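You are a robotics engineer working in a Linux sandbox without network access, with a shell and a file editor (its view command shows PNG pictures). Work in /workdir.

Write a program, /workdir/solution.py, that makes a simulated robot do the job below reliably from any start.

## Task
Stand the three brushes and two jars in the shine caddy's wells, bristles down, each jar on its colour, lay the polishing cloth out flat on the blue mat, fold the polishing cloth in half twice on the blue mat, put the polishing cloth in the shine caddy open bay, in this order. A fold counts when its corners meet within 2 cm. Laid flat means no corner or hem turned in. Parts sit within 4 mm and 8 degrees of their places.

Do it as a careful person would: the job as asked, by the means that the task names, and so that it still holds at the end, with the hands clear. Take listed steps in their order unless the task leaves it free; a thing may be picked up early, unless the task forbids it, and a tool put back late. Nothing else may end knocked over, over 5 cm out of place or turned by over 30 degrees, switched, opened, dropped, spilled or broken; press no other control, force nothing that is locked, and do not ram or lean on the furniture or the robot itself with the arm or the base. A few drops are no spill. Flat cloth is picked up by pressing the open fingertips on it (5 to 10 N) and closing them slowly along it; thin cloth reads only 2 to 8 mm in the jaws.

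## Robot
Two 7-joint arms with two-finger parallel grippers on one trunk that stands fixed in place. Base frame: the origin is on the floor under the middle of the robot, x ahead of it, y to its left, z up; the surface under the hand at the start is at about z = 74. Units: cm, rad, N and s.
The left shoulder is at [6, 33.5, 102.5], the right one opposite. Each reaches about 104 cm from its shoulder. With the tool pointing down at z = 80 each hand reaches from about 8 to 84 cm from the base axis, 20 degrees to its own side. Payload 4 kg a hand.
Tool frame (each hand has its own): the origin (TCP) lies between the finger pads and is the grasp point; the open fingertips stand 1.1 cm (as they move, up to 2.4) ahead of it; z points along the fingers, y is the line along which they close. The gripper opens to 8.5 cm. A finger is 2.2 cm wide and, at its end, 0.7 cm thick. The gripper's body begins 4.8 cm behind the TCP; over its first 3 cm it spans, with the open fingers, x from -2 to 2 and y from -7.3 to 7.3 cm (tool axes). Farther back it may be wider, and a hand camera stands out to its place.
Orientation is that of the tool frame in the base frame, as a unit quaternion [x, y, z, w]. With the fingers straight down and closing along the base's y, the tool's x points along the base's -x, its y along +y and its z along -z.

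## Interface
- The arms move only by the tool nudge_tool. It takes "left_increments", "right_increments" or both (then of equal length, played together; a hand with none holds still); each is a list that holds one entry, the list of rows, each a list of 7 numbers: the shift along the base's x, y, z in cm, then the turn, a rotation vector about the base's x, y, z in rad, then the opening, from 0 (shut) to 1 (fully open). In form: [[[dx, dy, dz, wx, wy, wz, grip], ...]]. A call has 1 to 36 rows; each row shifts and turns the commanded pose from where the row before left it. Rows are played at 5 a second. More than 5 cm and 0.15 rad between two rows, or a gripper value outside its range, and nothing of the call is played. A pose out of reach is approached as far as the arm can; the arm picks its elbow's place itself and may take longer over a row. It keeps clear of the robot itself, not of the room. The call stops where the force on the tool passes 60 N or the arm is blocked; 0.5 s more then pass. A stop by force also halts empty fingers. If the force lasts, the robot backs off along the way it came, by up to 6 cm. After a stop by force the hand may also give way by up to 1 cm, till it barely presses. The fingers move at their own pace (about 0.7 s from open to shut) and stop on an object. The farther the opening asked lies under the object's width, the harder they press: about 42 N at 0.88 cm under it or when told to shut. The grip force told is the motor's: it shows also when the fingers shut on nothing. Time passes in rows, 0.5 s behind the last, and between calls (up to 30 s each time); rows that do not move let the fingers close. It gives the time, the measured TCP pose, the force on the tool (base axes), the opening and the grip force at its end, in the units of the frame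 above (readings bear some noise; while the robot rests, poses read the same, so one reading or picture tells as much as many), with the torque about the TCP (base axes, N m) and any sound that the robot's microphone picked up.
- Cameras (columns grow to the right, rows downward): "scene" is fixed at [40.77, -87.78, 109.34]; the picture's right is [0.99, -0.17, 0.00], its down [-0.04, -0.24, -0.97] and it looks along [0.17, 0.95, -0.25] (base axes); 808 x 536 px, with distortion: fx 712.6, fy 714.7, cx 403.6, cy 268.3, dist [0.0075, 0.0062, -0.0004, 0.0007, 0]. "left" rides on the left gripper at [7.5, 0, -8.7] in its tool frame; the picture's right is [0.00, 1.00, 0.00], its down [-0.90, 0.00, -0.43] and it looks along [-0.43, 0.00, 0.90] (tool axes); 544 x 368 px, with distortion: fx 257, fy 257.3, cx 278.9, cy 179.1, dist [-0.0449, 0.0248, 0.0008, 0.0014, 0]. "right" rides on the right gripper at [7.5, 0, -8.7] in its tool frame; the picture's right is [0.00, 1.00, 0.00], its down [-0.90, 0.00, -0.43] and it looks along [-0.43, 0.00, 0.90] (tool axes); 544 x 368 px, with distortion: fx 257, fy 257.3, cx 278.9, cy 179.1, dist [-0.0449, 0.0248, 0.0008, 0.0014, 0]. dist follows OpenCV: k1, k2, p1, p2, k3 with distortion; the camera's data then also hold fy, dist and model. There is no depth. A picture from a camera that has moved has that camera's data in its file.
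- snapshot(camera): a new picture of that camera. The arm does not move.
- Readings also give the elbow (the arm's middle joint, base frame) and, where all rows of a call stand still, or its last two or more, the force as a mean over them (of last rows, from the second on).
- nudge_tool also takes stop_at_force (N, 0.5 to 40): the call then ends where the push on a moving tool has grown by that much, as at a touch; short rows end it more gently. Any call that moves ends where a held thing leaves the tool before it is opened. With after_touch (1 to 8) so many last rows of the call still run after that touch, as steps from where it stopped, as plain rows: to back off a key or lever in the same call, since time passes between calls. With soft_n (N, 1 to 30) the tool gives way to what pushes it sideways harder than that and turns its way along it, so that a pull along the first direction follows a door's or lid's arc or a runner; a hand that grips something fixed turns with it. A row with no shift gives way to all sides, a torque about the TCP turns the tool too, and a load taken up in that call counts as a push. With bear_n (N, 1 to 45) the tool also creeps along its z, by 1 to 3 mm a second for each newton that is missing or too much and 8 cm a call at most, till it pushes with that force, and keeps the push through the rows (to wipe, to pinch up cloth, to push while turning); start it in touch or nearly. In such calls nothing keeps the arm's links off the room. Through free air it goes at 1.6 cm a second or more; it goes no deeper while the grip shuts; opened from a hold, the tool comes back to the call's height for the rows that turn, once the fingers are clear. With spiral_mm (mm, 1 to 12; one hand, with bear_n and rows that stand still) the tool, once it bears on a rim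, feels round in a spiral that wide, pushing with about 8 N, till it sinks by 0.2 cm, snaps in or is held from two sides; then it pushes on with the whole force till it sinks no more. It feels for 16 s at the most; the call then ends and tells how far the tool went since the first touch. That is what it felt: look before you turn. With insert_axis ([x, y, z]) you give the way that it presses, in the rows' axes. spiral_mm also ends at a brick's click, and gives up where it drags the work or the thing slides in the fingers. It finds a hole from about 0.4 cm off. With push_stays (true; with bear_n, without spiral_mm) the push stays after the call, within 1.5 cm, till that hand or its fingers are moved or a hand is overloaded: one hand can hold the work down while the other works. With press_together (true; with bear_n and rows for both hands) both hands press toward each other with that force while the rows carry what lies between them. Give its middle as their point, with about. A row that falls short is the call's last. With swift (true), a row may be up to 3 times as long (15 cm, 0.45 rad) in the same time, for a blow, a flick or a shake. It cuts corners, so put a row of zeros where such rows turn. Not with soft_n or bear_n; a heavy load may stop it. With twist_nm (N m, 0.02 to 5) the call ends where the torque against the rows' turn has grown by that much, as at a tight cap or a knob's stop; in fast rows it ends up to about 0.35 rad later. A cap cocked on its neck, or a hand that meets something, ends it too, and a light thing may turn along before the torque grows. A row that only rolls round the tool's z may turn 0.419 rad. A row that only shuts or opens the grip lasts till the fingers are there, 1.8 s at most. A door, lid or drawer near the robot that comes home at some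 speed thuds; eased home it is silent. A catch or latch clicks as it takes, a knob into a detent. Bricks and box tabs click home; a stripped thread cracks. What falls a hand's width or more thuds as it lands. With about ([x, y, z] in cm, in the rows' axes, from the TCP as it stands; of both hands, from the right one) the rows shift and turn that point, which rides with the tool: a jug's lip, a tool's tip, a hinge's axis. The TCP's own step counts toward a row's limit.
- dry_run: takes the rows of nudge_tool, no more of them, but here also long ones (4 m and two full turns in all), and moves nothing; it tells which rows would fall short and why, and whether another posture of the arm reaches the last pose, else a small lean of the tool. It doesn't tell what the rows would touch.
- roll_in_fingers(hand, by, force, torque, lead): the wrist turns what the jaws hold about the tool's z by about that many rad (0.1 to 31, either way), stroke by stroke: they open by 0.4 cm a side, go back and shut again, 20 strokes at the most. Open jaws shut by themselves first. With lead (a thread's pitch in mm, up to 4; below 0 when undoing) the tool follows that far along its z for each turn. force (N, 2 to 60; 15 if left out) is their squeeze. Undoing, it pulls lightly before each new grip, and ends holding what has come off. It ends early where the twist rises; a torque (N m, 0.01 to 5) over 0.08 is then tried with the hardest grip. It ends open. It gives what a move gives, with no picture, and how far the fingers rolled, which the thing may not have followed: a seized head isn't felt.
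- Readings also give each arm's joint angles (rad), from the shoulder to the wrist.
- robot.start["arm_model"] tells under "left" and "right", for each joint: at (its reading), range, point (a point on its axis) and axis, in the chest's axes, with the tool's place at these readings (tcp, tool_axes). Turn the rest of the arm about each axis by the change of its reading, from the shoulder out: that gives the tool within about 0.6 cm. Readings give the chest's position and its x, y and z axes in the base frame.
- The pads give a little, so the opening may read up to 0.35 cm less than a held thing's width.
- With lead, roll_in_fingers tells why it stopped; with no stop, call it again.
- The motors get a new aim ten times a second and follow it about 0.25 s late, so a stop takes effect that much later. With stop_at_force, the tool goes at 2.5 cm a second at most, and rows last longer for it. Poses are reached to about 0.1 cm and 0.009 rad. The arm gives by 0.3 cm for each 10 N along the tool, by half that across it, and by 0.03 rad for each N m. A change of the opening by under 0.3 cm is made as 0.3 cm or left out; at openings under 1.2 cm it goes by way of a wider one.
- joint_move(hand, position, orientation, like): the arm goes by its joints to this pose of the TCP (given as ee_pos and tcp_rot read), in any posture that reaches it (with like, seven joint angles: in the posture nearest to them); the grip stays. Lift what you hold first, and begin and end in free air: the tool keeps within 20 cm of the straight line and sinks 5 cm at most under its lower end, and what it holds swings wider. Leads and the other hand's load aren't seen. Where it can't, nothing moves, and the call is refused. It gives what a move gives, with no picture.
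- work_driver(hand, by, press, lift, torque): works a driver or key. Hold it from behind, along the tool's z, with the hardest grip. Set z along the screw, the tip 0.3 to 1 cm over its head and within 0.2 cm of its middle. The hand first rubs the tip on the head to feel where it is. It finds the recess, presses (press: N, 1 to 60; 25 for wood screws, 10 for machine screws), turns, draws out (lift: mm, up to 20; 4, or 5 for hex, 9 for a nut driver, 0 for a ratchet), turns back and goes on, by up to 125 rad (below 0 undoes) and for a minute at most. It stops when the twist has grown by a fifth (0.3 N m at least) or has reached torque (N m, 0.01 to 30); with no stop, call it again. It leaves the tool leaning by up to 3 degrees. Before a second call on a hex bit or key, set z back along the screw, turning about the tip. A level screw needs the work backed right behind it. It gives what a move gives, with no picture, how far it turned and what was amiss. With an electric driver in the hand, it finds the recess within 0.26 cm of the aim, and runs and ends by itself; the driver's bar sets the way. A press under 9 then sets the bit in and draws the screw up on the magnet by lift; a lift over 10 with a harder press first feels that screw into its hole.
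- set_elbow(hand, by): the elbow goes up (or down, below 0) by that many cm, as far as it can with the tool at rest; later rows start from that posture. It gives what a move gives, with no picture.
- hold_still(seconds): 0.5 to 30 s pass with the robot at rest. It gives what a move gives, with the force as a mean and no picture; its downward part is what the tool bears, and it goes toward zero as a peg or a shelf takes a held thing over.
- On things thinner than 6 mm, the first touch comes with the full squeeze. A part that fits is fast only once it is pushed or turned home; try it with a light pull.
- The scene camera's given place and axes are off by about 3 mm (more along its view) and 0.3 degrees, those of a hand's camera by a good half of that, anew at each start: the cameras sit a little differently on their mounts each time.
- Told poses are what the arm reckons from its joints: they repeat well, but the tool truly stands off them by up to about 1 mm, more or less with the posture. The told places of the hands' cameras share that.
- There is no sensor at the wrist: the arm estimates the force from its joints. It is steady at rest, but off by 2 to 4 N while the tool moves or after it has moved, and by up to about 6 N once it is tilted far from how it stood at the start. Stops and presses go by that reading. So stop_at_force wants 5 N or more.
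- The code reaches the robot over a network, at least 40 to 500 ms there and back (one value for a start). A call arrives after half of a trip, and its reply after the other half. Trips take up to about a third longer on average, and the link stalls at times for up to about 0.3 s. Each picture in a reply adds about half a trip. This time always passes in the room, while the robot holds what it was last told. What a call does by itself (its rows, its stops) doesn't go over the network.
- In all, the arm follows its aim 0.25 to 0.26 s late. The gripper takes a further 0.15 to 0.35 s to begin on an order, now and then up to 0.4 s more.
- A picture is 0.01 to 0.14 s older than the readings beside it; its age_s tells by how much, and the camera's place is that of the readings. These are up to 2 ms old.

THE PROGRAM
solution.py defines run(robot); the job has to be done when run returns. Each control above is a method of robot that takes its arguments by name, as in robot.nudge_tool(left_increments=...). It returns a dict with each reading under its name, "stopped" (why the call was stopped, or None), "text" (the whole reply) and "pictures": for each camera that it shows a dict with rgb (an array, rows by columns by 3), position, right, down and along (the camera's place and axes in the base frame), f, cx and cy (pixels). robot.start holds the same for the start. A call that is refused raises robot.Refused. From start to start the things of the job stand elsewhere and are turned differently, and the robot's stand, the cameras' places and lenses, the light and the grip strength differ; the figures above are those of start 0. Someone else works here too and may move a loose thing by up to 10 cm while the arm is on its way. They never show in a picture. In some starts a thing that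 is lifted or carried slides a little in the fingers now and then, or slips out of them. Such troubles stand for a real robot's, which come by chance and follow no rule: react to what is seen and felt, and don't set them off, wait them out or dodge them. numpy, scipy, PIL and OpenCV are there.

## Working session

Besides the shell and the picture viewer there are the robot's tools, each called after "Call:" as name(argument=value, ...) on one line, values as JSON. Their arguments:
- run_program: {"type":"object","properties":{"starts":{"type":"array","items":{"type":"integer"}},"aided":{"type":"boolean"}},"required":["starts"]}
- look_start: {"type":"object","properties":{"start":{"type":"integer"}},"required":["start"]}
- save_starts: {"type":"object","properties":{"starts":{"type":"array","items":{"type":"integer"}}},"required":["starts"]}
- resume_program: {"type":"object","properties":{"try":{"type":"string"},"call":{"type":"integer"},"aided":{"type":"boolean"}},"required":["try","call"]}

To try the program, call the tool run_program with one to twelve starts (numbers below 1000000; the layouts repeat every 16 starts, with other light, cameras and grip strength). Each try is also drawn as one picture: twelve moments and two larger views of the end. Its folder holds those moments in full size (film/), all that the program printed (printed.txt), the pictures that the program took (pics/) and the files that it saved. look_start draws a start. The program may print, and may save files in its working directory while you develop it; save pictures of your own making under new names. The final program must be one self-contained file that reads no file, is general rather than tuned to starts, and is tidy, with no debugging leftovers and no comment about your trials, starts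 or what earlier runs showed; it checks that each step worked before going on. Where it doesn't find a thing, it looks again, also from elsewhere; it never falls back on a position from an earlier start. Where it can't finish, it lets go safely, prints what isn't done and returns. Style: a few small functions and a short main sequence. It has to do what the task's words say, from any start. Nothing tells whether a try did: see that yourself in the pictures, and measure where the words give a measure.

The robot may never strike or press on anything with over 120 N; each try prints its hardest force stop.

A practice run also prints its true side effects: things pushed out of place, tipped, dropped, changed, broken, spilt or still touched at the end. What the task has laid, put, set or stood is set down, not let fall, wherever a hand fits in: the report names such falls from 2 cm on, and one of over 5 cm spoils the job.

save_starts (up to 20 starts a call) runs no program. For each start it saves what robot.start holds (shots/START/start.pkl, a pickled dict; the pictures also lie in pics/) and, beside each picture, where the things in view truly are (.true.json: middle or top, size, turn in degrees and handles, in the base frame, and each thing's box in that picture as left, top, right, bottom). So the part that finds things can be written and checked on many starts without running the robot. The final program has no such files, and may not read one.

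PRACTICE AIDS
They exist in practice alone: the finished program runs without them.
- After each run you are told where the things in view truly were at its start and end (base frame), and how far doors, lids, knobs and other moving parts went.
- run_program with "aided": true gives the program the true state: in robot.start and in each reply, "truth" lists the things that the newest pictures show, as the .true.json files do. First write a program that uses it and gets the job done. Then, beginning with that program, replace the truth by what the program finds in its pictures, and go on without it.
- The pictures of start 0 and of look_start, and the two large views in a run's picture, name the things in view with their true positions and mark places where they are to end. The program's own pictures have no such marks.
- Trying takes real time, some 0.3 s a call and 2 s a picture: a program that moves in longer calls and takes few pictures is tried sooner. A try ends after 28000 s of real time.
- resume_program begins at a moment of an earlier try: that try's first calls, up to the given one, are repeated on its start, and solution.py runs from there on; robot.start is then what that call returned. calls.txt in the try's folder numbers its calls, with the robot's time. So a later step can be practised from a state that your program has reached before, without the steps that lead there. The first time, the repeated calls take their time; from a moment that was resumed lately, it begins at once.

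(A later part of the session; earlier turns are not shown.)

View /workdir/v/a.png

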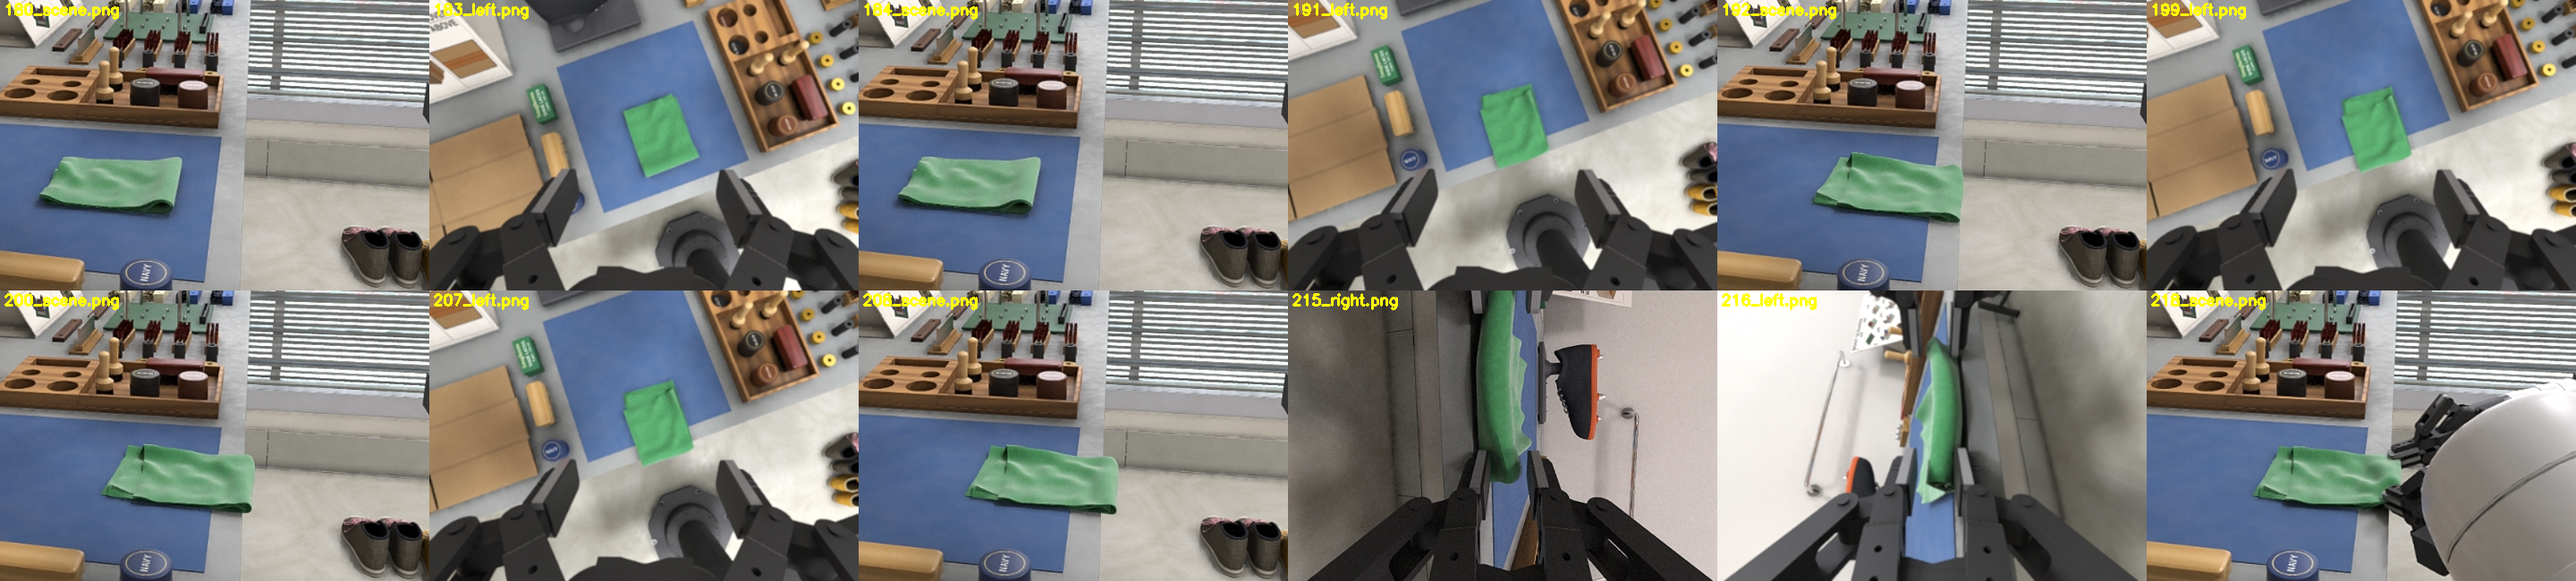

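```bash
cd /workdir; ls; wc -l src/*.py dev/dbg.py; cat mk.sh; cat src/motion.py
```

```text
crop.py
dev
lg.sh
mk.sh
mont.py
pics
pl.sh
r.sh
runs
shots
show.py
sl.sh
solution.py
src
start0
v
  537 src/cloth.py
  138 src/fold.py
  185 src/motion.py
  227 src/parts.py
  134 src/shapes.py
   74 src/vision.py
   54 dev/dbg.py
 1349 total
#!/bin/bash
cd /workdir; cat src/motion.py src/vision.py src/shapes.py src/parts.py src/cloth.py $(ls src/fold.py 2>/dev/null) dev/dbg.py "$@" > solution.py; python3 -c "import solution" ; rm -f log.txt; date
from collections import namedtuple

import cv2
import numpy as np
from scipy.optimize import least_squares
from scipy.spatial.transform import Rotation

HANDS = ("left", "right")
OTHER = {"left": "right", "right": "left"}
SIDE = {"left": 1, "right": -1}
TABLE = 74.0
MAT = TABLE + 0.1
OPEN = 8.5
WRIST_TO_TCP = 30.95
WRIST_REACH = 71.5
CAMERA_ON_TOP = Rotation.from_quat([1, 0, 0, 0])
UP = np.array([0.0, 0.0, 1.0])
CAMERA = np.array([7.5, 0.0, -8.7])


class Failed(Exception):
    """A step did not work out."""


# ---------------------------------------------------------------- geometry

def unit(v):
    return np.asarray(v, float) / (np.linalg.norm(v) + 1e-9)


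def heading(degrees):
    return np.array([np.cos(np.radians(degrees)), np.sin(np.radians(degrees))])


def bearing(v):
    return np.degrees(np.arctan2(v[1], v[0]))


def wrap(degrees, period=360):
    return (degrees + period / 2) % period - period / 2


def at(xy, z):
    return np.array([xy[0], xy[1], z], float)


def aim(yaw=0, lean=0, roll=0):
    """Tool pointing down, camera on the far side, leaning forward along the yaw (degrees)."""
    return Rotation.from_euler("ZXY", [yaw, roll, -lean], degrees=True) * CAMERA_ON_TOP


def angles(turn):
    yaw, roll, pitch = (turn * CAMERA_ON_TOP.inv()).as_euler("ZXY", degrees=True)
    return np.array([yaw, -pitch, roll])


def shoulder(hand):
    return np.array([6.0, 33.5 * SIDE[hand], 102.5])


def reaches(hand, point, turn):
    wrist = point - WRIST_TO_TCP * turn.apply(UP)
    return np.linalg.norm(wrist - shoulder(hand)) < WRIST_REACH


def least_lean(hand, points, yaw, least=0):
    """The smallest lean with which the hand reaches all the points, or None."""
    for lean in range(least, 56):
        if all(reaches(hand, p, aim(yaw, lean)) for p in points):
            return lean
    return None


def tip_ahead(gap):
    """How far the fingertips stand ahead of the TCP at this opening."""
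    return 2.4 - 1.3 * (gap / OPEN) ** 2


# ---------------------------------------------------------------- arms

class Arms:
    """Moves both hands along straight legs and keeps track of their commanded poses."""

    def __init__(self, robot):
        self.robot = robot
        self.reading = robot.start
        self.place, self.turn, self.gap = {}, {}, {}
        self.camera_shift = {hand: 0.0 for hand in HANDS}
        for hand in HANDS:
            self.sync(hand)
            self.gap[hand] = OPEN

    def sync(self, hand):
        self.place[hand] = self.tcp(hand)
        self.turn[hand] = Rotation.from_quat(self.reading[hand + "_tcp_rot"])

    def tcp(self, hand):
        return np.array(self.reading[hand + "_ee_pos"], float)

    def width(self, hand):
        return self.reading[hand + "_finger_gap"]

    def force(self, hand):
        return np.array(self.reading[hand + "_ft_force"], float)

    def look(self, camera):
        picture = dict(self.robot.snapshot(camera=camera)["pictures"][camera])
        picture["position"] = np.array(picture["position"]) + self.camera_shift.get(camera, 0) * np.array(picture["right"])
        return picture

    def play(self, rows, **options):
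        """Plays rows for one or both hands; True if all of them were played in full."""
        for first in range(0, len(next(iter(rows.values()))), 36):
            part = {hand: np.array(own[first:first + 36], float) for hand, own in rows.items()}
            self.reading = self.robot.nudge_tool(
                **{hand + "_increments": [own.tolist()] for hand, own in part.items()}, **options)
            cut = bool(self.reading["stopped"]) or "out of reach" in self.reading["text"]
            for hand, own in part.items():
                self.place[hand] = self.place[hand] + own[:, :3].sum(0)
                for row in own:
                    self.turn[hand] = Rotation.from_rotvec(row[3:6]) * self.turn[hand]
                self.gap[hand] = own[-1, 6] * OPEN
                if cut or np.linalg.norm(self.place[hand] - self.tcp(hand)) > 0.8:
                    self.sync(hand)
            if cut:
                return False
        return True

    def move(self, *legs, step=4.0, ease=False, rest=0, **options):
        """Each leg maps hands to (place, turn, gap), where None or a missing item means no change."""
        hands = [hand for hand in HANDS if any(hand in leg for leg in legs)]
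        now = {hand: (self.place[hand], self.turn[hand], self.gap[hand]) for hand in hands}
        rows = {hand: [] for hand in hands}
        for leg in legs:
            goal = {hand: [old if new is None else new for old, new in
                           zip(now[hand], [*leg.get(hand, ()), None, None, None])] for hand in hands}
            count = max(self.rows_needed(now[hand], goal[hand], step) for hand in hands)
            share = np.linspace(0, 1, int(np.ceil(count * (1.6 if ease else 1))) + 1)
            if ease:
                share = (1 - np.cos(np.pi * share)) / 2
            for hand in hands:
                rows[hand] += self.rows_between(now[hand], goal[hand], share)
            now = goal
        for hand in hands:
            rows[hand] += [[0] * 6 + [now[hand][2] / OPEN]] * rest
        return self.play(rows, **options)

    @staticmethod
    def rows_needed(start, goal, step):
        yaw, lean, roll = np.abs(angles(goal[1]) - angles(start[1]))
        return max(1, np.linalg.norm(np.subtract(goal[0], start[0])) / step, (np.hypot(yaw, lean) + roll) / 8.2)

    @staticmethod
    def rows_between(start, goal, share):
        shifts = np.outer(np.diff(share), np.subtract(goal[0], start[0]))
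        turns = [aim(*((1 - s) * angles(start[1]) + s * angles(goal[1]))) for s in share]
        return [[*shift, *(after * before.inv()).as_rotvec(), goal[2] / OPEN]
                for shift, before, after in zip(shifts, turns, turns[1:])]

    def raise_elbows(self, hands=HANDS):
        for hand in hands:
            self.reading = self.robot.set_elbow(hand=hand, by=30)

    def fell_short(self):
        return not self.reading["stopped"] or "blocked" in self.reading["text"]

    def twisted(self, hand):
        joints = self.reading[hand + "_joint angles"]
        return abs(joints[4]) > 1.6 or abs(joints[6]) > 2.4

    def untwist(self, hand, place, turn):
        """Brings an arm whose wrist has flipped over back to its usual posture, at a pose in free air."""
        print("## untwist", hand, self.reading[hand + "_joint angles"])
        try:
            self.reading = self.robot.joint_move(hand=hand, position=list(place), orientation=turn.as_quat().tolist(),
                                                 like=[0, 0.5, 0, 1.7, 0, 0.6, 0])
        except self.robot.Refused:
            print("## refused")
        self.sync(hand)

    def turn_cameras_up(self):
        """Half a turn of each wrist, the way its joint allows, so that leaning lifts the camera."""
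        self.play({hand: [[0, 0, 0, 0, 0, np.sign(self.reading[hand + "_joint angles"][6]) * SIDE[hand] * np.pi / 8, 1]] * 8
                   for hand in HANDS})
```

```bash
cd /workdir; cat src/cloth.py
```

```text
# ---------------------------------------------------------------- seeing the cloth

CLOTH_LONG, CLOTH_SHORT = 33.0, 25.7
ROUNDS = 12
LIMIT = [1e9]
DEEP = [True]
RING = np.array([heading(a) for a in range(0, 360, 4)])


class Mat:
    """The blue mat: the middle of its free part, the y of its left edge, and the x of its and the table's near edges."""

    def __init__(self, middle, left, near, edge):
        self.middle, self.left, self.near, self.edge = np.array(middle, float), left, near, edge

    def above(self, ahead, aside, height):
        return at(self.middle + [ahead, aside], MAT + height)


class Cloth:
    """The cloth as one picture from above shows it."""

    def __init__(self, picture, mat, z=MAT + 0.15):
        self.plan = Plan(picture, z, mat.middle - [29, 42], (mat.middle[0] + 26, mat.left + 2))
        self.mask = green(self.plan.rgb)
        found = self.plan.outlines(self.mask, 8)
        if not found:
            raise Failed("the cloth is not in sight")
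        self.outline, self.rims = found[0], np.vstack(found)

    def around(self, tips, radius):
        """Which points of a ring around each tip lie on the cloth."""
        return self.plan.lookup(self.mask, np.asarray(tips)[..., None, :] + radius * RING)

    def inward(self, tip):
        return unit(RING[self.around(tip, 3.0)].sum(0))

    def tip_along(self, way, near=None):
        """The farthest point along a direction, of the whole outline or of its part near a spot."""
        part = self.outline if near is None else self.rims[np.linalg.norm(self.rims - near, axis=1) < 4]
        if not len(part):
            raise Failed("the cloth's corner is not where it was")
        return part[np.argmax(part @ way)]

    def corner(self, ahead, aside):
        return self.tip_along(np.array([ahead, aside], float))

    def creases(self):
        """A map of how much the shading changes near each spot of the cloth."""
        shade = np.log(cv2.GaussianBlur(self.plan.rgb[..., 1].astype(np.float32) + 10, (0, 0), 1.5))
        inner = cv2.erode(self.mask.astype(np.uint8), disc(5)).astype(np.float32)
        change = np.hypot(*np.gradient(shade, self.plan.cell)) * inner
        return cv2.GaussianBlur(change, (0, 0), 12) / (cv2.GaussianBlur(inner, (0, 0), 12) + 1e-3)

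    def bluntness(self, tips):
        """How far the outline at each tip is from that of a square corner."""
        return sum(np.abs(self.around(tips, radius).mean(-1) - 0.26) for radius in (1.5, 3, 4.5))

    def distance(self, spots):
        return np.linalg.norm(np.asarray(spots)[:, None] - self.outline, axis=2).min(1)

    def across(self, ends):
        """The direction from the line between two tips into the cloth."""
        way = heading(bearing(ends["left"] - ends["right"]) + 90)
        return way * np.sign(way @ (self.outline.mean(0) - ends["left"]))

    def doubt(self, ends, length):
        """How unlike a bare hem of that length the outline between two tips is: a true one seldom scores over 3."""
        tips = np.array([ends["left"], ends["right"]])
        spots = np.linspace(*tips, 14)
        blunt = self.bluntness(tips).sum()
        creased = self.plan.lookup(self.creases(), spots[1:-1] + 1.5 * self.across(ends)).mean()
        return 0.5 * abs(np.linalg.norm(tips[0] - tips[1]) - length) + 0.5 * self.distance(spots).max() + 3 * blunt + 8 * creased

    def frame(self):
        """Where straight lines along the four sides meet: far left, near left, near right and far right."""
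        box = cv2.boxPoints(cv2.minAreaRect(self.outline.astype(np.float32)))
        box = sorted(box, key=lambda corner: bearing(corner - box.mean(0)) % 360)
        lines = []
        for start, end in zip(np.roll(box, 1, 0), box):
            along, aside = ((self.outline - (start + end) / 2) @ axes_of([0, 0, 0, bearing(end - start)]).T).T
            side = self.outline[(np.abs(along) < 0.38 * np.linalg.norm(end - start)) & (np.abs(aside) < 3.5)]
            dx, dy, x, y = cv2.fitLine((side if len(side) > 9 else np.array([start, end])).astype(np.float32), cv2.DIST_L1, 0, 0.01, 0.01)[:, 0]
            lines.append(np.cross([x, y, 1], [x + dx, y + dy, 1]))
        meetings = np.cross(lines, np.roll(lines, -1, 0))
        return meetings[:, :2] / meetings[:, 2:]


def park(hand, mat):
    """Beside the mat, looking across it."""
    return [50, mat.middle[1] + 30 * SIDE[hand], 102], aim(-30 * SIDE[hand], 30), OPEN


def survey(arms, hand, spot, height=36):
    """A picture from above the spot with the fingers out of the way."""
    yaw = np.clip(bearing(spot - shoulder(hand)[:2]), -20, 20)
    reach(arms, {hand: (at(spot - 0.36 * height * heading(yaw), MAT + height), aim(yaw, 30), OPEN)})
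    return arms.look(hand)


def table_edge(picture, near, y):
    """The x of the strongest step in colour in front of the mat."""
    plan = Plan(picture, TABLE, (near - 9, y - 15), (near - 1, y + 15))
    shade = np.log(cv2.GaussianBlur(plan.rgb, (0, 0), 1) + 10.0)
    return plan.xy[0, np.linalg.norm(np.median(shade[:, 4:] - shade[:, :-4], 0), axis=1).argmax() + 2, 0]


def find_mat(arms):
    for spot in ([70, 8], [66, 16], [66, -2]):
        picture = survey(arms, "left", np.array(spot, float))
        plan = Plan(picture, MAT, (42, -35), (100, 50), 0.2)
        for outline in plan.outlines(blue(plan.rgb), 300):
            size = np.ptp(outline, axis=0)
            print("mat", outline.min(0), outline.max(0))
            if 33 < size[0] < 41 and 26 < size[1] < 41:
                side = outline[np.abs(outline[:, 1] - outline[:, 1].max()) < 3]
                right = max(outline[np.abs(outline[:, 0] - x) < 1][:, 1].min() for x in side[:, 0].min() + np.array([3, 8]))
                near, (far, left) = side[:, 0].min(), side.max(0)
                return Mat([(near + far) / 2, (left + right) / 2], left, near, table_edge(picture, near, spot[1]))
    raise Failed("the blue mat was not found")


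def centre_cameras(arms, mat):
    """Corrects each hand camera's sideways place so that it sees the jaws on either side of the TCP."""
    reach(arms, {hand: (mat.above(-11, 9 * SIDE[hand], 14), aim(0, 25), 3) for hand in HANDS}, rest=1)
    across = np.arange(0.7, 2.3, 0.01)
    for hand in HANDS:
        picture, edges = arms.look(hand), []
        for side in (1, -1):
            grid = [[x, side * y, tip_ahead(3) - 0.1] for x in np.arange(-0.7, 0.8, 0.1) for y in across]
            shade = np.log(sample(picture, (arms.tcp(hand) + arms.turn[hand].apply(grid)).reshape(15, -1, 3)).max(2) + 12.0).mean(0)
            edges.append(side * across[5 + np.argmax(shade[:-10] - shade[10:])])
        print("## jaws", edges)
        arms.camera_shift[hand] -= np.mean(edges)


def look_at_cloth(arms, mat):
    if any(arms.twisted(hand) for hand in HANDS):
        arms.move({hand: (at(arms.place[hand][:2] + [0, 12 * SIDE[hand]], 102),) for hand in HANDS})
        for hand in filter(arms.twisted, HANDS):
            arms.untwist(hand, *park(hand, mat)[:2])
    reach(arms, {"right": park("right", mat)})
    return Cloth(survey(arms, "left", mat.middle), mat)


# ---------------------------------------------------------------- handling the cloth

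def reach(arms, *legs, **options):
    """A move that is finished with raised elbows if the arms fall short, and that must not lose the cloth."""
    if not arms.move(*legs, **options) and arms.fell_short():
        arms.raise_elbows()
        if not arms.move(legs[-1], **options) and arms.fell_short():
            raise Failed("the hands cannot get there")
    if any(arms.gap[hand] == 0 and not holds_cloth(arms, hand) for hand in HANDS):
        raise Failed("the cloth slipped out of the fingers")


def holds_cloth(arms, hand, least=0.05):
    return arms.gap[hand] == 0 and arms.width(hand) > least


def fingertips(arms, hand):
    return arms.tcp(hand) + tip_ahead(0) * arms.turn[hand].apply(UP)


def tips_at(point, turn):
    """The pose that puts the shut fingertips at the point."""
    return point - tip_ahead(0) * turn.apply(UP), turn


def tcp_over(spot, turn, gap):
    """TCP at which the lowest part of the fingertips meets the mat at the spot."""
    across, along = turn.apply([1, 0, 0]), turn.apply(UP)
    place = at(spot, MAT) - tip_ahead(gap) * along + 1.1 * np.clip(across[2] / 0.4, -1, 1) * across
    place[2] = MAT - tip_ahead(gap) * along[2] + 1.1 * abs(across[2])
    return place


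def touch(arms, hand, spot, turn, gap, height=1.2):
    """Lowers the open fingertips on to the spot from this height."""
    place = tcp_over(spot, turn, gap)
    reach(arms, {hand: (place + height * UP, turn, gap)})
    reach(arms, {hand: (place - 0.8 * UP,)}, step=0.3, stop_at_force=5)
    print("   touch", round(arms.tcp(hand)[2] - place[2], 2))


def pinch(arms, hand, spot, turn, gap=3.2, press=0.2, height=1.2, least=0.05):
    """Presses the open fingertips on the cloth and closes them along it; True if they hold enough of it."""
    touch(arms, hand, spot, turn, gap, height)
    arms.move({hand: (arms.place[hand] - press * UP,)}, {hand: (None, None, 0)}, rest=1)
    arms.move({hand: (arms.place[hand] + (0.5 + press) * UP,)})
    print("## w", hand[0], arms.width(hand))
    if not holds_cloth(arms, hand, least):
        arms.move({hand: (None, None, gap)}, {hand: (arms.place[hand] + 2 * UP,)})
    return holds_cloth(arms, hand)


def sweep(arms, hand, outward, gap):
    """Works the jaws to the opening with the inner fingertip at rest, so that the outer one slides along the cloth."""
    start, place, along = arms.gap[hand], arms.place[hand], arms.turn[hand].apply(UP)
    gaps = np.linspace(max(start, 1.3), gap, int(abs(gap - start) / 0.5))
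    arms.move(*[{hand: (place + at((each - start) / 2 * outward, 0) + (tip_ahead(start) - tip_ahead(each)) * along, None, each)}
                for each in gaps], rest=1)


def unpinch(arms, hand, outward):
    """Sets the pinched ridge down and draws it flat as the fingers open."""
    yaw, lean, _ = angles(arms.turn[hand])
    reach(arms, {hand: tips_at(fingertips(arms, hand), aim(yaw, lean))})
    arms.move({hand: (arms.place[hand] - 3.5 * UP,)}, step=0.4, stop_at_force=5)
    sweep(arms, hand, outward, 4.2)
    reach(arms, {hand: (arms.place[hand] + 4 * UP,)}, {hand: (arms.place[hand] + [-4, 10 * SIDE[hand], 14],)})


def let_go(arms, hands, gap=4.5):
    """Opens the fingers and draws them back, up and outwards."""
    arms.move({hand: (None, None, gap) for hand in hands}, rest=1)
    back = {hand: arms.place[hand] - 4 * arms.turn[hand].apply(UP) + UP for hand in hands}
    reach(arms, {hand: (back[hand],) for hand in hands}, {hand: (back[hand] + [-3, 5 * SIDE[hand], 10],) for hand in hands})


def pinch_turn(hand, spot, inward):
    """A turn of the tool that reaches the spot and closes about across the inward direction."""
    options = []
    for yaw in SIDE[hand] * np.arange(-95, 60, 5):
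        lean = least_lean(hand, [at(spot + 4 * unit(spot - shoulder(hand)[:2]), MAT + 8)], yaw, 18)
        if lean is not None:
            options.append((lean + 0.7 * abs(wrap(yaw - bearing(inward), 180)) + 0.1 * abs(yaw + 20 * SIDE[hand]), yaw, lean))
    if not options:
        raise Failed("the cloth lies out of reach")
    return aim(*min(options)[1:])


def take(arms, hand, mat, tip, inward, turn, grips):
    """Looks at a tip of the cloth from close by and tries the grips, each an offset from it and an opening."""
    for least, (offset, gap) in zip((0.145, 0.145, 0.05), grips):
        reach(arms, {hand: (tcp_over(tip + offset, turn, gap) + 3 * UP - 7 * turn.apply(UP), turn, gap)})
        tip = Cloth(arms.look(hand), mat).tip_along(-inward, tip)
        print("   tip", tip.round(1), inward.round(2), angles(turn).round())
        if pinch(arms, hand, tip + offset, turn, gap, 0.15, 3.5, least):
            return
    raise Failed("the cloth could not be pinched")


def take_tip(arms, hand, mat, cloth, tip):
    """Pinches a tip of the cloth from its two sides."""
    inward = cloth.inward(tip)
    arms.raise_elbows([hand])
    take(arms, hand, mat, tip, inward, pinch_turn(hand, tip, inward), [(1.3 * inward, 3.2), (1.7 * inward, 3.6), (2.2 * inward, 4.2)])


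def take_hem_end(arms, hand, mat, cloth, ends):
    """Pinches across a hem at one of its ends, so that the cloth leaves the fingers flat."""
    along, across = unit(ends[OTHER[hand]] - ends[hand]), cloth.across(ends)
    turn, inset = (aim(bearing(along), 25), 0.9) if along[0] > -0.7 else (aim(bearing(-along), 40), 2.0)
    grips = [(inset * along + 0.3 * across, 3.0), ((inset + 0.3) * along + 0.9 * across, 3.4), ((inset + 0.7) * along + 2 * across, 4.0)]
    if DEEP[0]: grips = [((inset + 0.3 * k) * along + (2.0 + 0.3 * k) * across, 2.8 + 0.4 * k) for k in range(3)]
    take(arms, hand, mat, ends[hand], unit(along + across), turn, grips)


def pair(centre, span, left, right, line=90):
    """Both hands with the given turns, their fingertips this far apart along a line through the centre."""
    half = at(span / 2 * heading(line), 0)
    return {"left": tips_at(centre + half, left), "right": tips_at(centre - half, right)}


def abreast(centre, span, lean, toe_in=25):
    """The hands side by side, leaning away from the robot."""
    return pair(centre, span, aim(-toe_in, lean), aim(toe_in, lean))


def facing(centre, span, tilt, lean=25, line=90):
    """The hands side by side with their pads in one plane, which is tilted away from the robot."""
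    return pair(centre, span, aim(line - 180, lean, tilt), aim(line, lean, -tilt), line)


def in_line(centre, span, tilt):
    """The left hand beyond the right one, which is tilted to the left to make room for it."""
    return pair(centre, span, aim(0, 42), aim(0, 25, tilt), 0)


def held_span(arms):
    return np.linalg.norm(fingertips(arms, "left") - fingertips(arms, "right"))


def stretch(arms, pose, full, slack=33):
    """Lifts the cloth to a pose, given as a function of the span, and draws it out; the span that is just slack."""
    span = np.clip(held_span(arms), 12, min(full, slack))
    reach(arms, {hand: (arms.place[hand] + 6 * UP,) for hand in HANDS}, pose(span), step=3)
    if span < full - 0.3:
        reach(arms, pose(full), step=0.4, stop_at_force=5)
    return held_span(arms) - (1.0 if arms.reading["stopped"] else 0)


def set_down(arms, mat):
    """Lays whatever the hands still hold on the mat and opens them."""
    holders = [hand for hand in HANDS if holds_cloth(arms, hand)][:1]
    others = [hand for hand in HANDS if hand not in holders]
    arms.move({hand: (None, None, 4.5) for hand in others}, rest=1)
    arms.move({hand: (at(arms.place[hand][:2] + [-3, 6 * SIDE[hand]], max(arms.place[hand][2], MAT + 20)),) for hand in others})
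    for hand in holders:
        if arms.place[hand][2] > MAT + 9:
            arms.move({hand: (mat.above(-19, 0, 36), aim(-30 * SIDE[hand], 35))}, {hand: (mat.above(4, 0, 12),)}, {hand: (mat.above(4, 0, 4),)}, step=2)
        arms.move({hand: (None, None, 4.5)}, rest=1)
        arms.move({hand: (at(arms.place[hand], MAT + 20),)})


# ---------------------------------------------------------------- laying the cloth out

def lay_sideways(arms, mat, span):
    """Lets the cloth hang from the long edge held and draws it over the mat from left to right."""
    ahead, left = span / 2 - 14.5, mat.left - mat.middle[1]
    reach(arms, in_line(mat.above(ahead, left - 3, 29), span, 40), step=3)
    reach(arms, in_line(mat.above(ahead, left, 27), span, 40), ease=True, rest=3)
    mark(arms, f"hanging {span:.1f}")
    if DEEP[0]:
        reach(arms, in_line(mat.above(ahead, left, 22.5), span, 40), in_line(mat.above(ahead, left - 4, 21), span, 35),
              in_line(mat.above(ahead, -6.5, 4), span, 25), in_line(mat.above(ahead, -8.8, 2.6), span, 20), step=1.5)
        for hand in HANDS:
            unpinch(arms, hand, heading(-90))
        return
    reach(arms, in_line(mat.above(ahead, left, 23.5), span, 40), in_line(mat.above(ahead, left - 4, 22), span, 35),
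          in_line(mat.above(ahead, -7.5, 3.5), span, 25), in_line(mat.above(ahead, -10.5, 1.2), span, 20), step=1.5)
    let_go(arms, HANDS, 2.6)


def lay_towards(arms, mat, span):
    """Lets the cloth hang from the short edge held and draws it over the mat, towards the robot."""
    reach(arms, facing(mat.above(18.5, 0, 35), span, 52), ease=True, rest=3, step=3)
    mark(arms, f"hanging {span:.1f}")
    if DEEP[0]:
        reach(arms, facing(mat.above(18.5, 0, 30), span, 51), facing(mat.above(14.5, 0, 28.5), span, 46),
              facing(mat.above(0, 0, 14.5), span, 28), facing(mat.above(-11, 0, 4), span, 10),
              facing(mat.above(-13.4, 0, 2.4), span, 0), step=1.5)
        for hand in HANDS:
            unpinch(arms, hand, heading(180))
        return
    reach(arms, facing(mat.above(18.5, 0, 31), span, 51), facing(mat.above(14.5, 0, 29.5), span, 46),
          facing(mat.above(0, 0, 15.5), span, 28), facing(mat.above(-12, 0, 3.5), span, 10),
          facing(mat.above(-15.6, 0, 1.0), span, 10), step=1.5)
    let_go(arms, HANDS, 3)


def take_neatest_corner(arms, mat, cloth, tried):
    """Pinches the tip that looks most like a lone corner and has not been tried; the hand that holds it."""
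    tips = cloth.outline[::3]
    flaws = cloth.bluntness(tips) + cloth.plan.lookup(cloth.creases(), tips) + 0.1 * (tips[:, 0] - mat.middle[0] - 14).clip(0)
    tip = next((tip for tip in tips[np.argsort(flaws)] if apart(tip, tried, 4)), tips[0])
    tried.append(tip)
    hand = "left" if tip[1] > mat.middle[1] - 4 else "right"
    reach(arms, {OTHER[hand]: park(OTHER[hand], mat)})
    take_tip(arms, hand, mat, cloth, tip)
    return hand


def trail(arms, hand, mat):
    """Lets the cloth hang from one hand and draws it over the mat, so that its lowest corner trails; the way drawn."""
    side = SIDE[hand]
    reach(arms, {hand: (at(arms.place[hand], max(arms.place[hand][2], MAT + 17)),), OTHER[hand]: park(OTHER[hand], mat)})
    reach(arms, {hand: (mat.above(-13, -8 * side, 45), aim(-45 * side, 45))}, ease=True, rest=4)
    reach(arms, {hand: (mat.above(-8, -5 * side, 38),)}, {hand: (mat.above(16, 9 * side, 16), aim(-40 * side, 42))}, step=2)
    return unit([29, 17 * side])


def take_diagonal(arms, mat, holder):
    """From one tip in a hand to two opposite corners, one in each hand; the span between them."""
    for _ in range(4):
        way, taker = trail(arms, holder, mat), OTHER[holder]
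        yaw = -45 * SIDE[taker]
        reach(arms, {taker: (mat.above(-7, 0, 24) - at(8 * heading(yaw), 0), aim(yaw, 28), OPEN)})
        cloth = Cloth(arms.look(taker), mat)
        tip = cloth.tip_along(-way)
        length = np.linalg.norm(fingertips(arms, holder) - at(tip, MAT))
        mark(arms, f"trailed {length:.1f}")
        take_tip(arms, taker, mat, cloth, tip)
        span = stretch(arms, lambda span: abreast(mat.above(2, 0, 25), span, 40), 37)
        mark(arms, f"diagonal {span:.1f}")
        if span > 34.8:
            break
        arms.move({holder: (None, None, 4.0)}, rest=1)
        holder = taker
    else:
        raise Failed("the cloth does not open")
    return span


def take_short_edge(arms, mat, span):
    """Lays the cloth down from its diagonal and moves one hand to the corner that is nearer to the other hand."""
    reach(arms, abreast(mat.above(15, 0, 22), span - 1, 42), ease=True, rest=2)
    reach(arms, abreast(mat.above(11, 0, 17), span - 1, 42), abreast(mat.above(-3, 0, 7), span - 2, 42),
          abreast(mat.above(-13, 0, 3), min(span - 2, 33), 45), step=2)
    mark(arms, "laid diagonal")
    tip = max((Cloth(arms.look(hand), mat).corner(1, 0) for hand in HANDS), key=lambda tip: tip[0])
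    free = "right" if tip[1] > mat.middle[1] else "left"
    let_go(arms, [free])
    cloth = Cloth(survey(arms, free, mat.middle + [0, 3 * SIDE[free]], 26), mat)
    take_tip(arms, free, mat, cloth, cloth.tip_along(heading(0), tip))
    mark(arms, "took corner")


def open_up(arms, mat, cloth, tried):
    """Works the hands to the ends of a short edge and draws the cloth over the mat, away from the robot."""
    take_short_edge(arms, mat, take_diagonal(arms, mat, take_neatest_corner(arms, mat, cloth, tried)))
    span = stretch(arms, lambda span: abreast(mat.above(-6, 0, 36), span, 40), 33, 18)
    mark(arms, f"edge {span:.1f}")
    reach(arms, abreast(mat.above(-19, 0, 35), span, 20), ease=True, rest=4)
    reach(arms, abreast(mat.above(-19, 0, 31.5), span, 20), abreast(mat.above(-15, 0, 30), span, 20),
          abreast(mat.above(-2, 0, 18), span, 35, 15), abreast(mat.above(11, 0, 5.5), span, 35, 0),
          abreast(mat.above(14.5, 0, 1.8), span, 38, 0), step=1.5)
    let_go(arms, HANDS)


def lay_by_near_hem(arms, mat, cloth, ends):
    for hand in HANDS:
        take_hem_end(arms, hand, mat, cloth, ends)
    mark(arms, f"took near {held_span(arms):.1f}")
    lay_towards(arms, mat, stretch(arms, lambda span: facing(mat.above(-5, 0, 36), span, 20), CLOTH_SHORT - 4.7 - 0.5 * DEEP[0]))


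def lay_by_side_hem(arms, mat, cloth, ends):
    reach(arms, {"left": park("left", mat)})
    take_hem_end(arms, "right", mat, cloth, ends)
    reach(arms, {"right": tips_at(fingertips(arms, "right") + [0, 0, 3.5], aim(0, 25, 40))})
    take_hem_end(arms, "left", mat, cloth, ends)
    mark(arms, f"took side {held_span(arms):.1f}")
    lay_sideways(arms, mat, stretch(arms, lambda span: in_line(mat.above(0, 6, 28), span, 40), CLOTH_LONG - 4.2 - 0.7 * DEEP[0]))


def sides_of(frame):
    return np.linalg.norm(frame - np.roll(frame, -1, 0), axis=1)


def flaw(cloth):
    """How far the outline is from that of the whole cloth lying lengthwise, in cm; under 1 it lies flat."""
    frame = cloth.frame()
    dents = cloth.distance(np.vstack(np.linspace(frame, np.roll(frame, -1, 0), 12)[2:-2]))
    short = [CLOTH_LONG - 0.3, CLOTH_SHORT - 0.2] * 2 - sides_of(frame)
    print("## flaw", frame.mean(0).round(1), sides_of(frame).round(1), cloth.distance(frame).round(1), dents.max().round(1), round(area(cloth.outline)))
    return max(short.max(), 1.25 * cloth.distance(frame).max(), 1.25 * dents.max(), 20 * (1 - area(cloth.outline) / (CLOTH_LONG * CLOTH_SHORT)))


def smooth_corner(arms, hand, mat, corner, edges):
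    """Pins the cloth with one fingertip and strokes its corner outwards with the other."""
    outward = unit(edges.sum(0))
    yaw = wrap(bearing(outward) + 90, 180)
    turn = aim(yaw, least_lean(hand, [at(corner, MAT + 7)], yaw) or 0, 2 * np.sign(heading(yaw + 90) @ outward))
    reach(arms, {hand: (tcp_over(corner, turn, 6) + 5 * UP - 4 * turn.apply(UP), turn, 7)})
    print("## hand corner")
    cloth = Cloth(arms.look(hand), mat)
    corner = np.linalg.solve(edges, [cloth.tip_along(edge, corner) @ edge for edge in edges])
    reach(arms, {hand: (tcp_over(corner - 5 * outward, turn, 1.3) + 4 * UP, turn, 1.3)})
    touch(arms, hand, corner - 5 * outward, turn, 1.3, 1.6)
    sweep(arms, hand, outward, 6.4)
    print("## swept", arms.force(hand))
    reach(arms, {hand: (arms.place[hand] + 9 * UP,)})


def smooth_corners(arms, mat, cloth):
    frame = cloth.frame()
    arms.raise_elbows()
    for hand, indices in (("left", (0, 1)), ("right", (3, 2))):
        reach(arms, {OTHER[hand]: park(OTHER[hand], mat)})
        for index in indices:
            smooth_corner(arms, hand, mat, frame[index], np.array([unit(frame[index] - frame[other]) for other in (index - 1, index - 3)]))


def straighten(arms, mat, cloth):
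    """Draws a skewed cloth's shorter diagonal out and slides it to the middle of the mat; False if there is no need."""
    frame = cloth.frame()
    skew = np.linalg.norm(frame[0] - frame[2]) - np.linalg.norm(frame[1] - frame[3])
    axes = axes_of([0, 0, 0, bearing(frame[0] + frame[3] - frame[1] - frame[2])])
    print("## skew", round(skew, 1), (frame.mean(0) - mat.middle).round(1), round(bearing(axes[0])))
    if abs(skew) < 0.6 and np.all(np.abs(frame - mat.middle) < [18, mat.left - mat.middle[1] - 0.5]) and abs(axes[0, 1]) < 0.06:
        return False
    ends = dict(zip(HANDS, frame[[1, 3]] if skew > 0 else frame[[0, 2]]))
    way = unit(ends["left"] - ends["right"])
    spots = {hand: ends[hand] - 4.5 * SIDE[hand] * way for hand in HANDS}
    goals = {hand: mat.middle + axes @ (spots[hand] + SIDE[hand] * way * abs(skew) / 2 - frame.mean(0)) for hand in HANDS}
    turns = {hand: aim(0, least_lean(hand, [at(ends[hand], MAT + 7), at(goals[hand], MAT + 7)], 0, 5) or 50) for hand in HANDS}
    reach(arms, {hand: (tcp_over(spots[hand], turns[hand], 0.1) + 6 * UP, turns[hand], 0.1) for hand in HANDS})
    for hand in HANDS:
        touch(arms, hand, spots[hand], turns[hand], 0.1)
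    reach(arms, {hand: (arms.place[hand] + at(goals[hand] - spots[hand], -0.1),) for hand in HANDS}, step=0.4, rest=1)
    reach(arms, {hand: (arms.place[hand] + 8 * UP,) for hand in HANDS})
    return True


def neaten(arms, mat, cloth):
    """Smooths and straightens a cloth that lies open; the cloth as it then lies."""
    smooth_corners(arms, mat, cloth)
    for _ in range(3):
        cloth = see(arms, mat, "ironed")
        if flaw(cloth) > 1.8 or not straighten(arms, mat, cloth):
            return cloth
    return see(arms, mat, "ironed")


def best_hem(cloth, mat, stale):
    """The name and the ends of the barest hem within reach, leaving out the stale ones."""
    ends = {"near": {"left": cloth.corner(-1, 1), "right": cloth.corner(-1, -1)},
            "left": {"left": cloth.corner(1, 1), "right": cloth.corner(-1, 1)},
            "right": {"left": cloth.corner(1, -1), "right": cloth.corner(-1, -1)}}
    doubts = {name: cloth.doubt(tips, CLOTH_SHORT - 0.4 if name == "near" else CLOTH_LONG - 0.5) for name, tips in ends.items()}
    print("## doubts", *np.round(list(doubts.values()), 1), stale)
    bare = [name for name, tips in ends.items() if name not in stale and doubts[name] < 4.2 and tips["right"][0] < mat.middle[0] - 5
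            and abs(wrap(bearing(tips["left"] - tips["right"]) - 90 * (name == "near"))) < 35]
    name = min(bare, key=doubts.get, default=None)
    return name, ends.get(name)


def spread(arms, mat):
    """Lifts and lays out the cloth until it lies flat with its long sides pointing away from the robot."""
    tried, stale, hem, before = [], [], None, 0
    for attempt in range(ROUNDS):
        if arms.reading["time_s"] > LIMIT[0]: break
        try:
            cloth = see(arms, mat, "round")
            if flaw(cloth) < 2.8:
                cloth = neaten(arms, mat, cloth)
                if flaw(cloth) < 1:
                    return cloth
            share = area(cloth.outline) / (CLOTH_LONG * CLOTH_SHORT)
            stale = ["right"] if share > 0.92 else [] if not hem or share > before + 0.05 else [hem] + stale * (share < 0.88)
            (hem, ends), before = best_hem(cloth, mat, stale), share
            print(f"## DO {hem}")
            arms.raise_elbows()
            if hem:
                (lay_by_near_hem if hem == "near" else lay_by_side_hem)(arms, mat, cloth, ends)
            else:
                open_up(arms, mat, cloth, tried)
        except Failed as trouble:
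            print("## trouble", trouble)
            set_down(arms, mat)
    see(arms, mat, "last")
    raise Failed("the cloth could not be laid flat")
```

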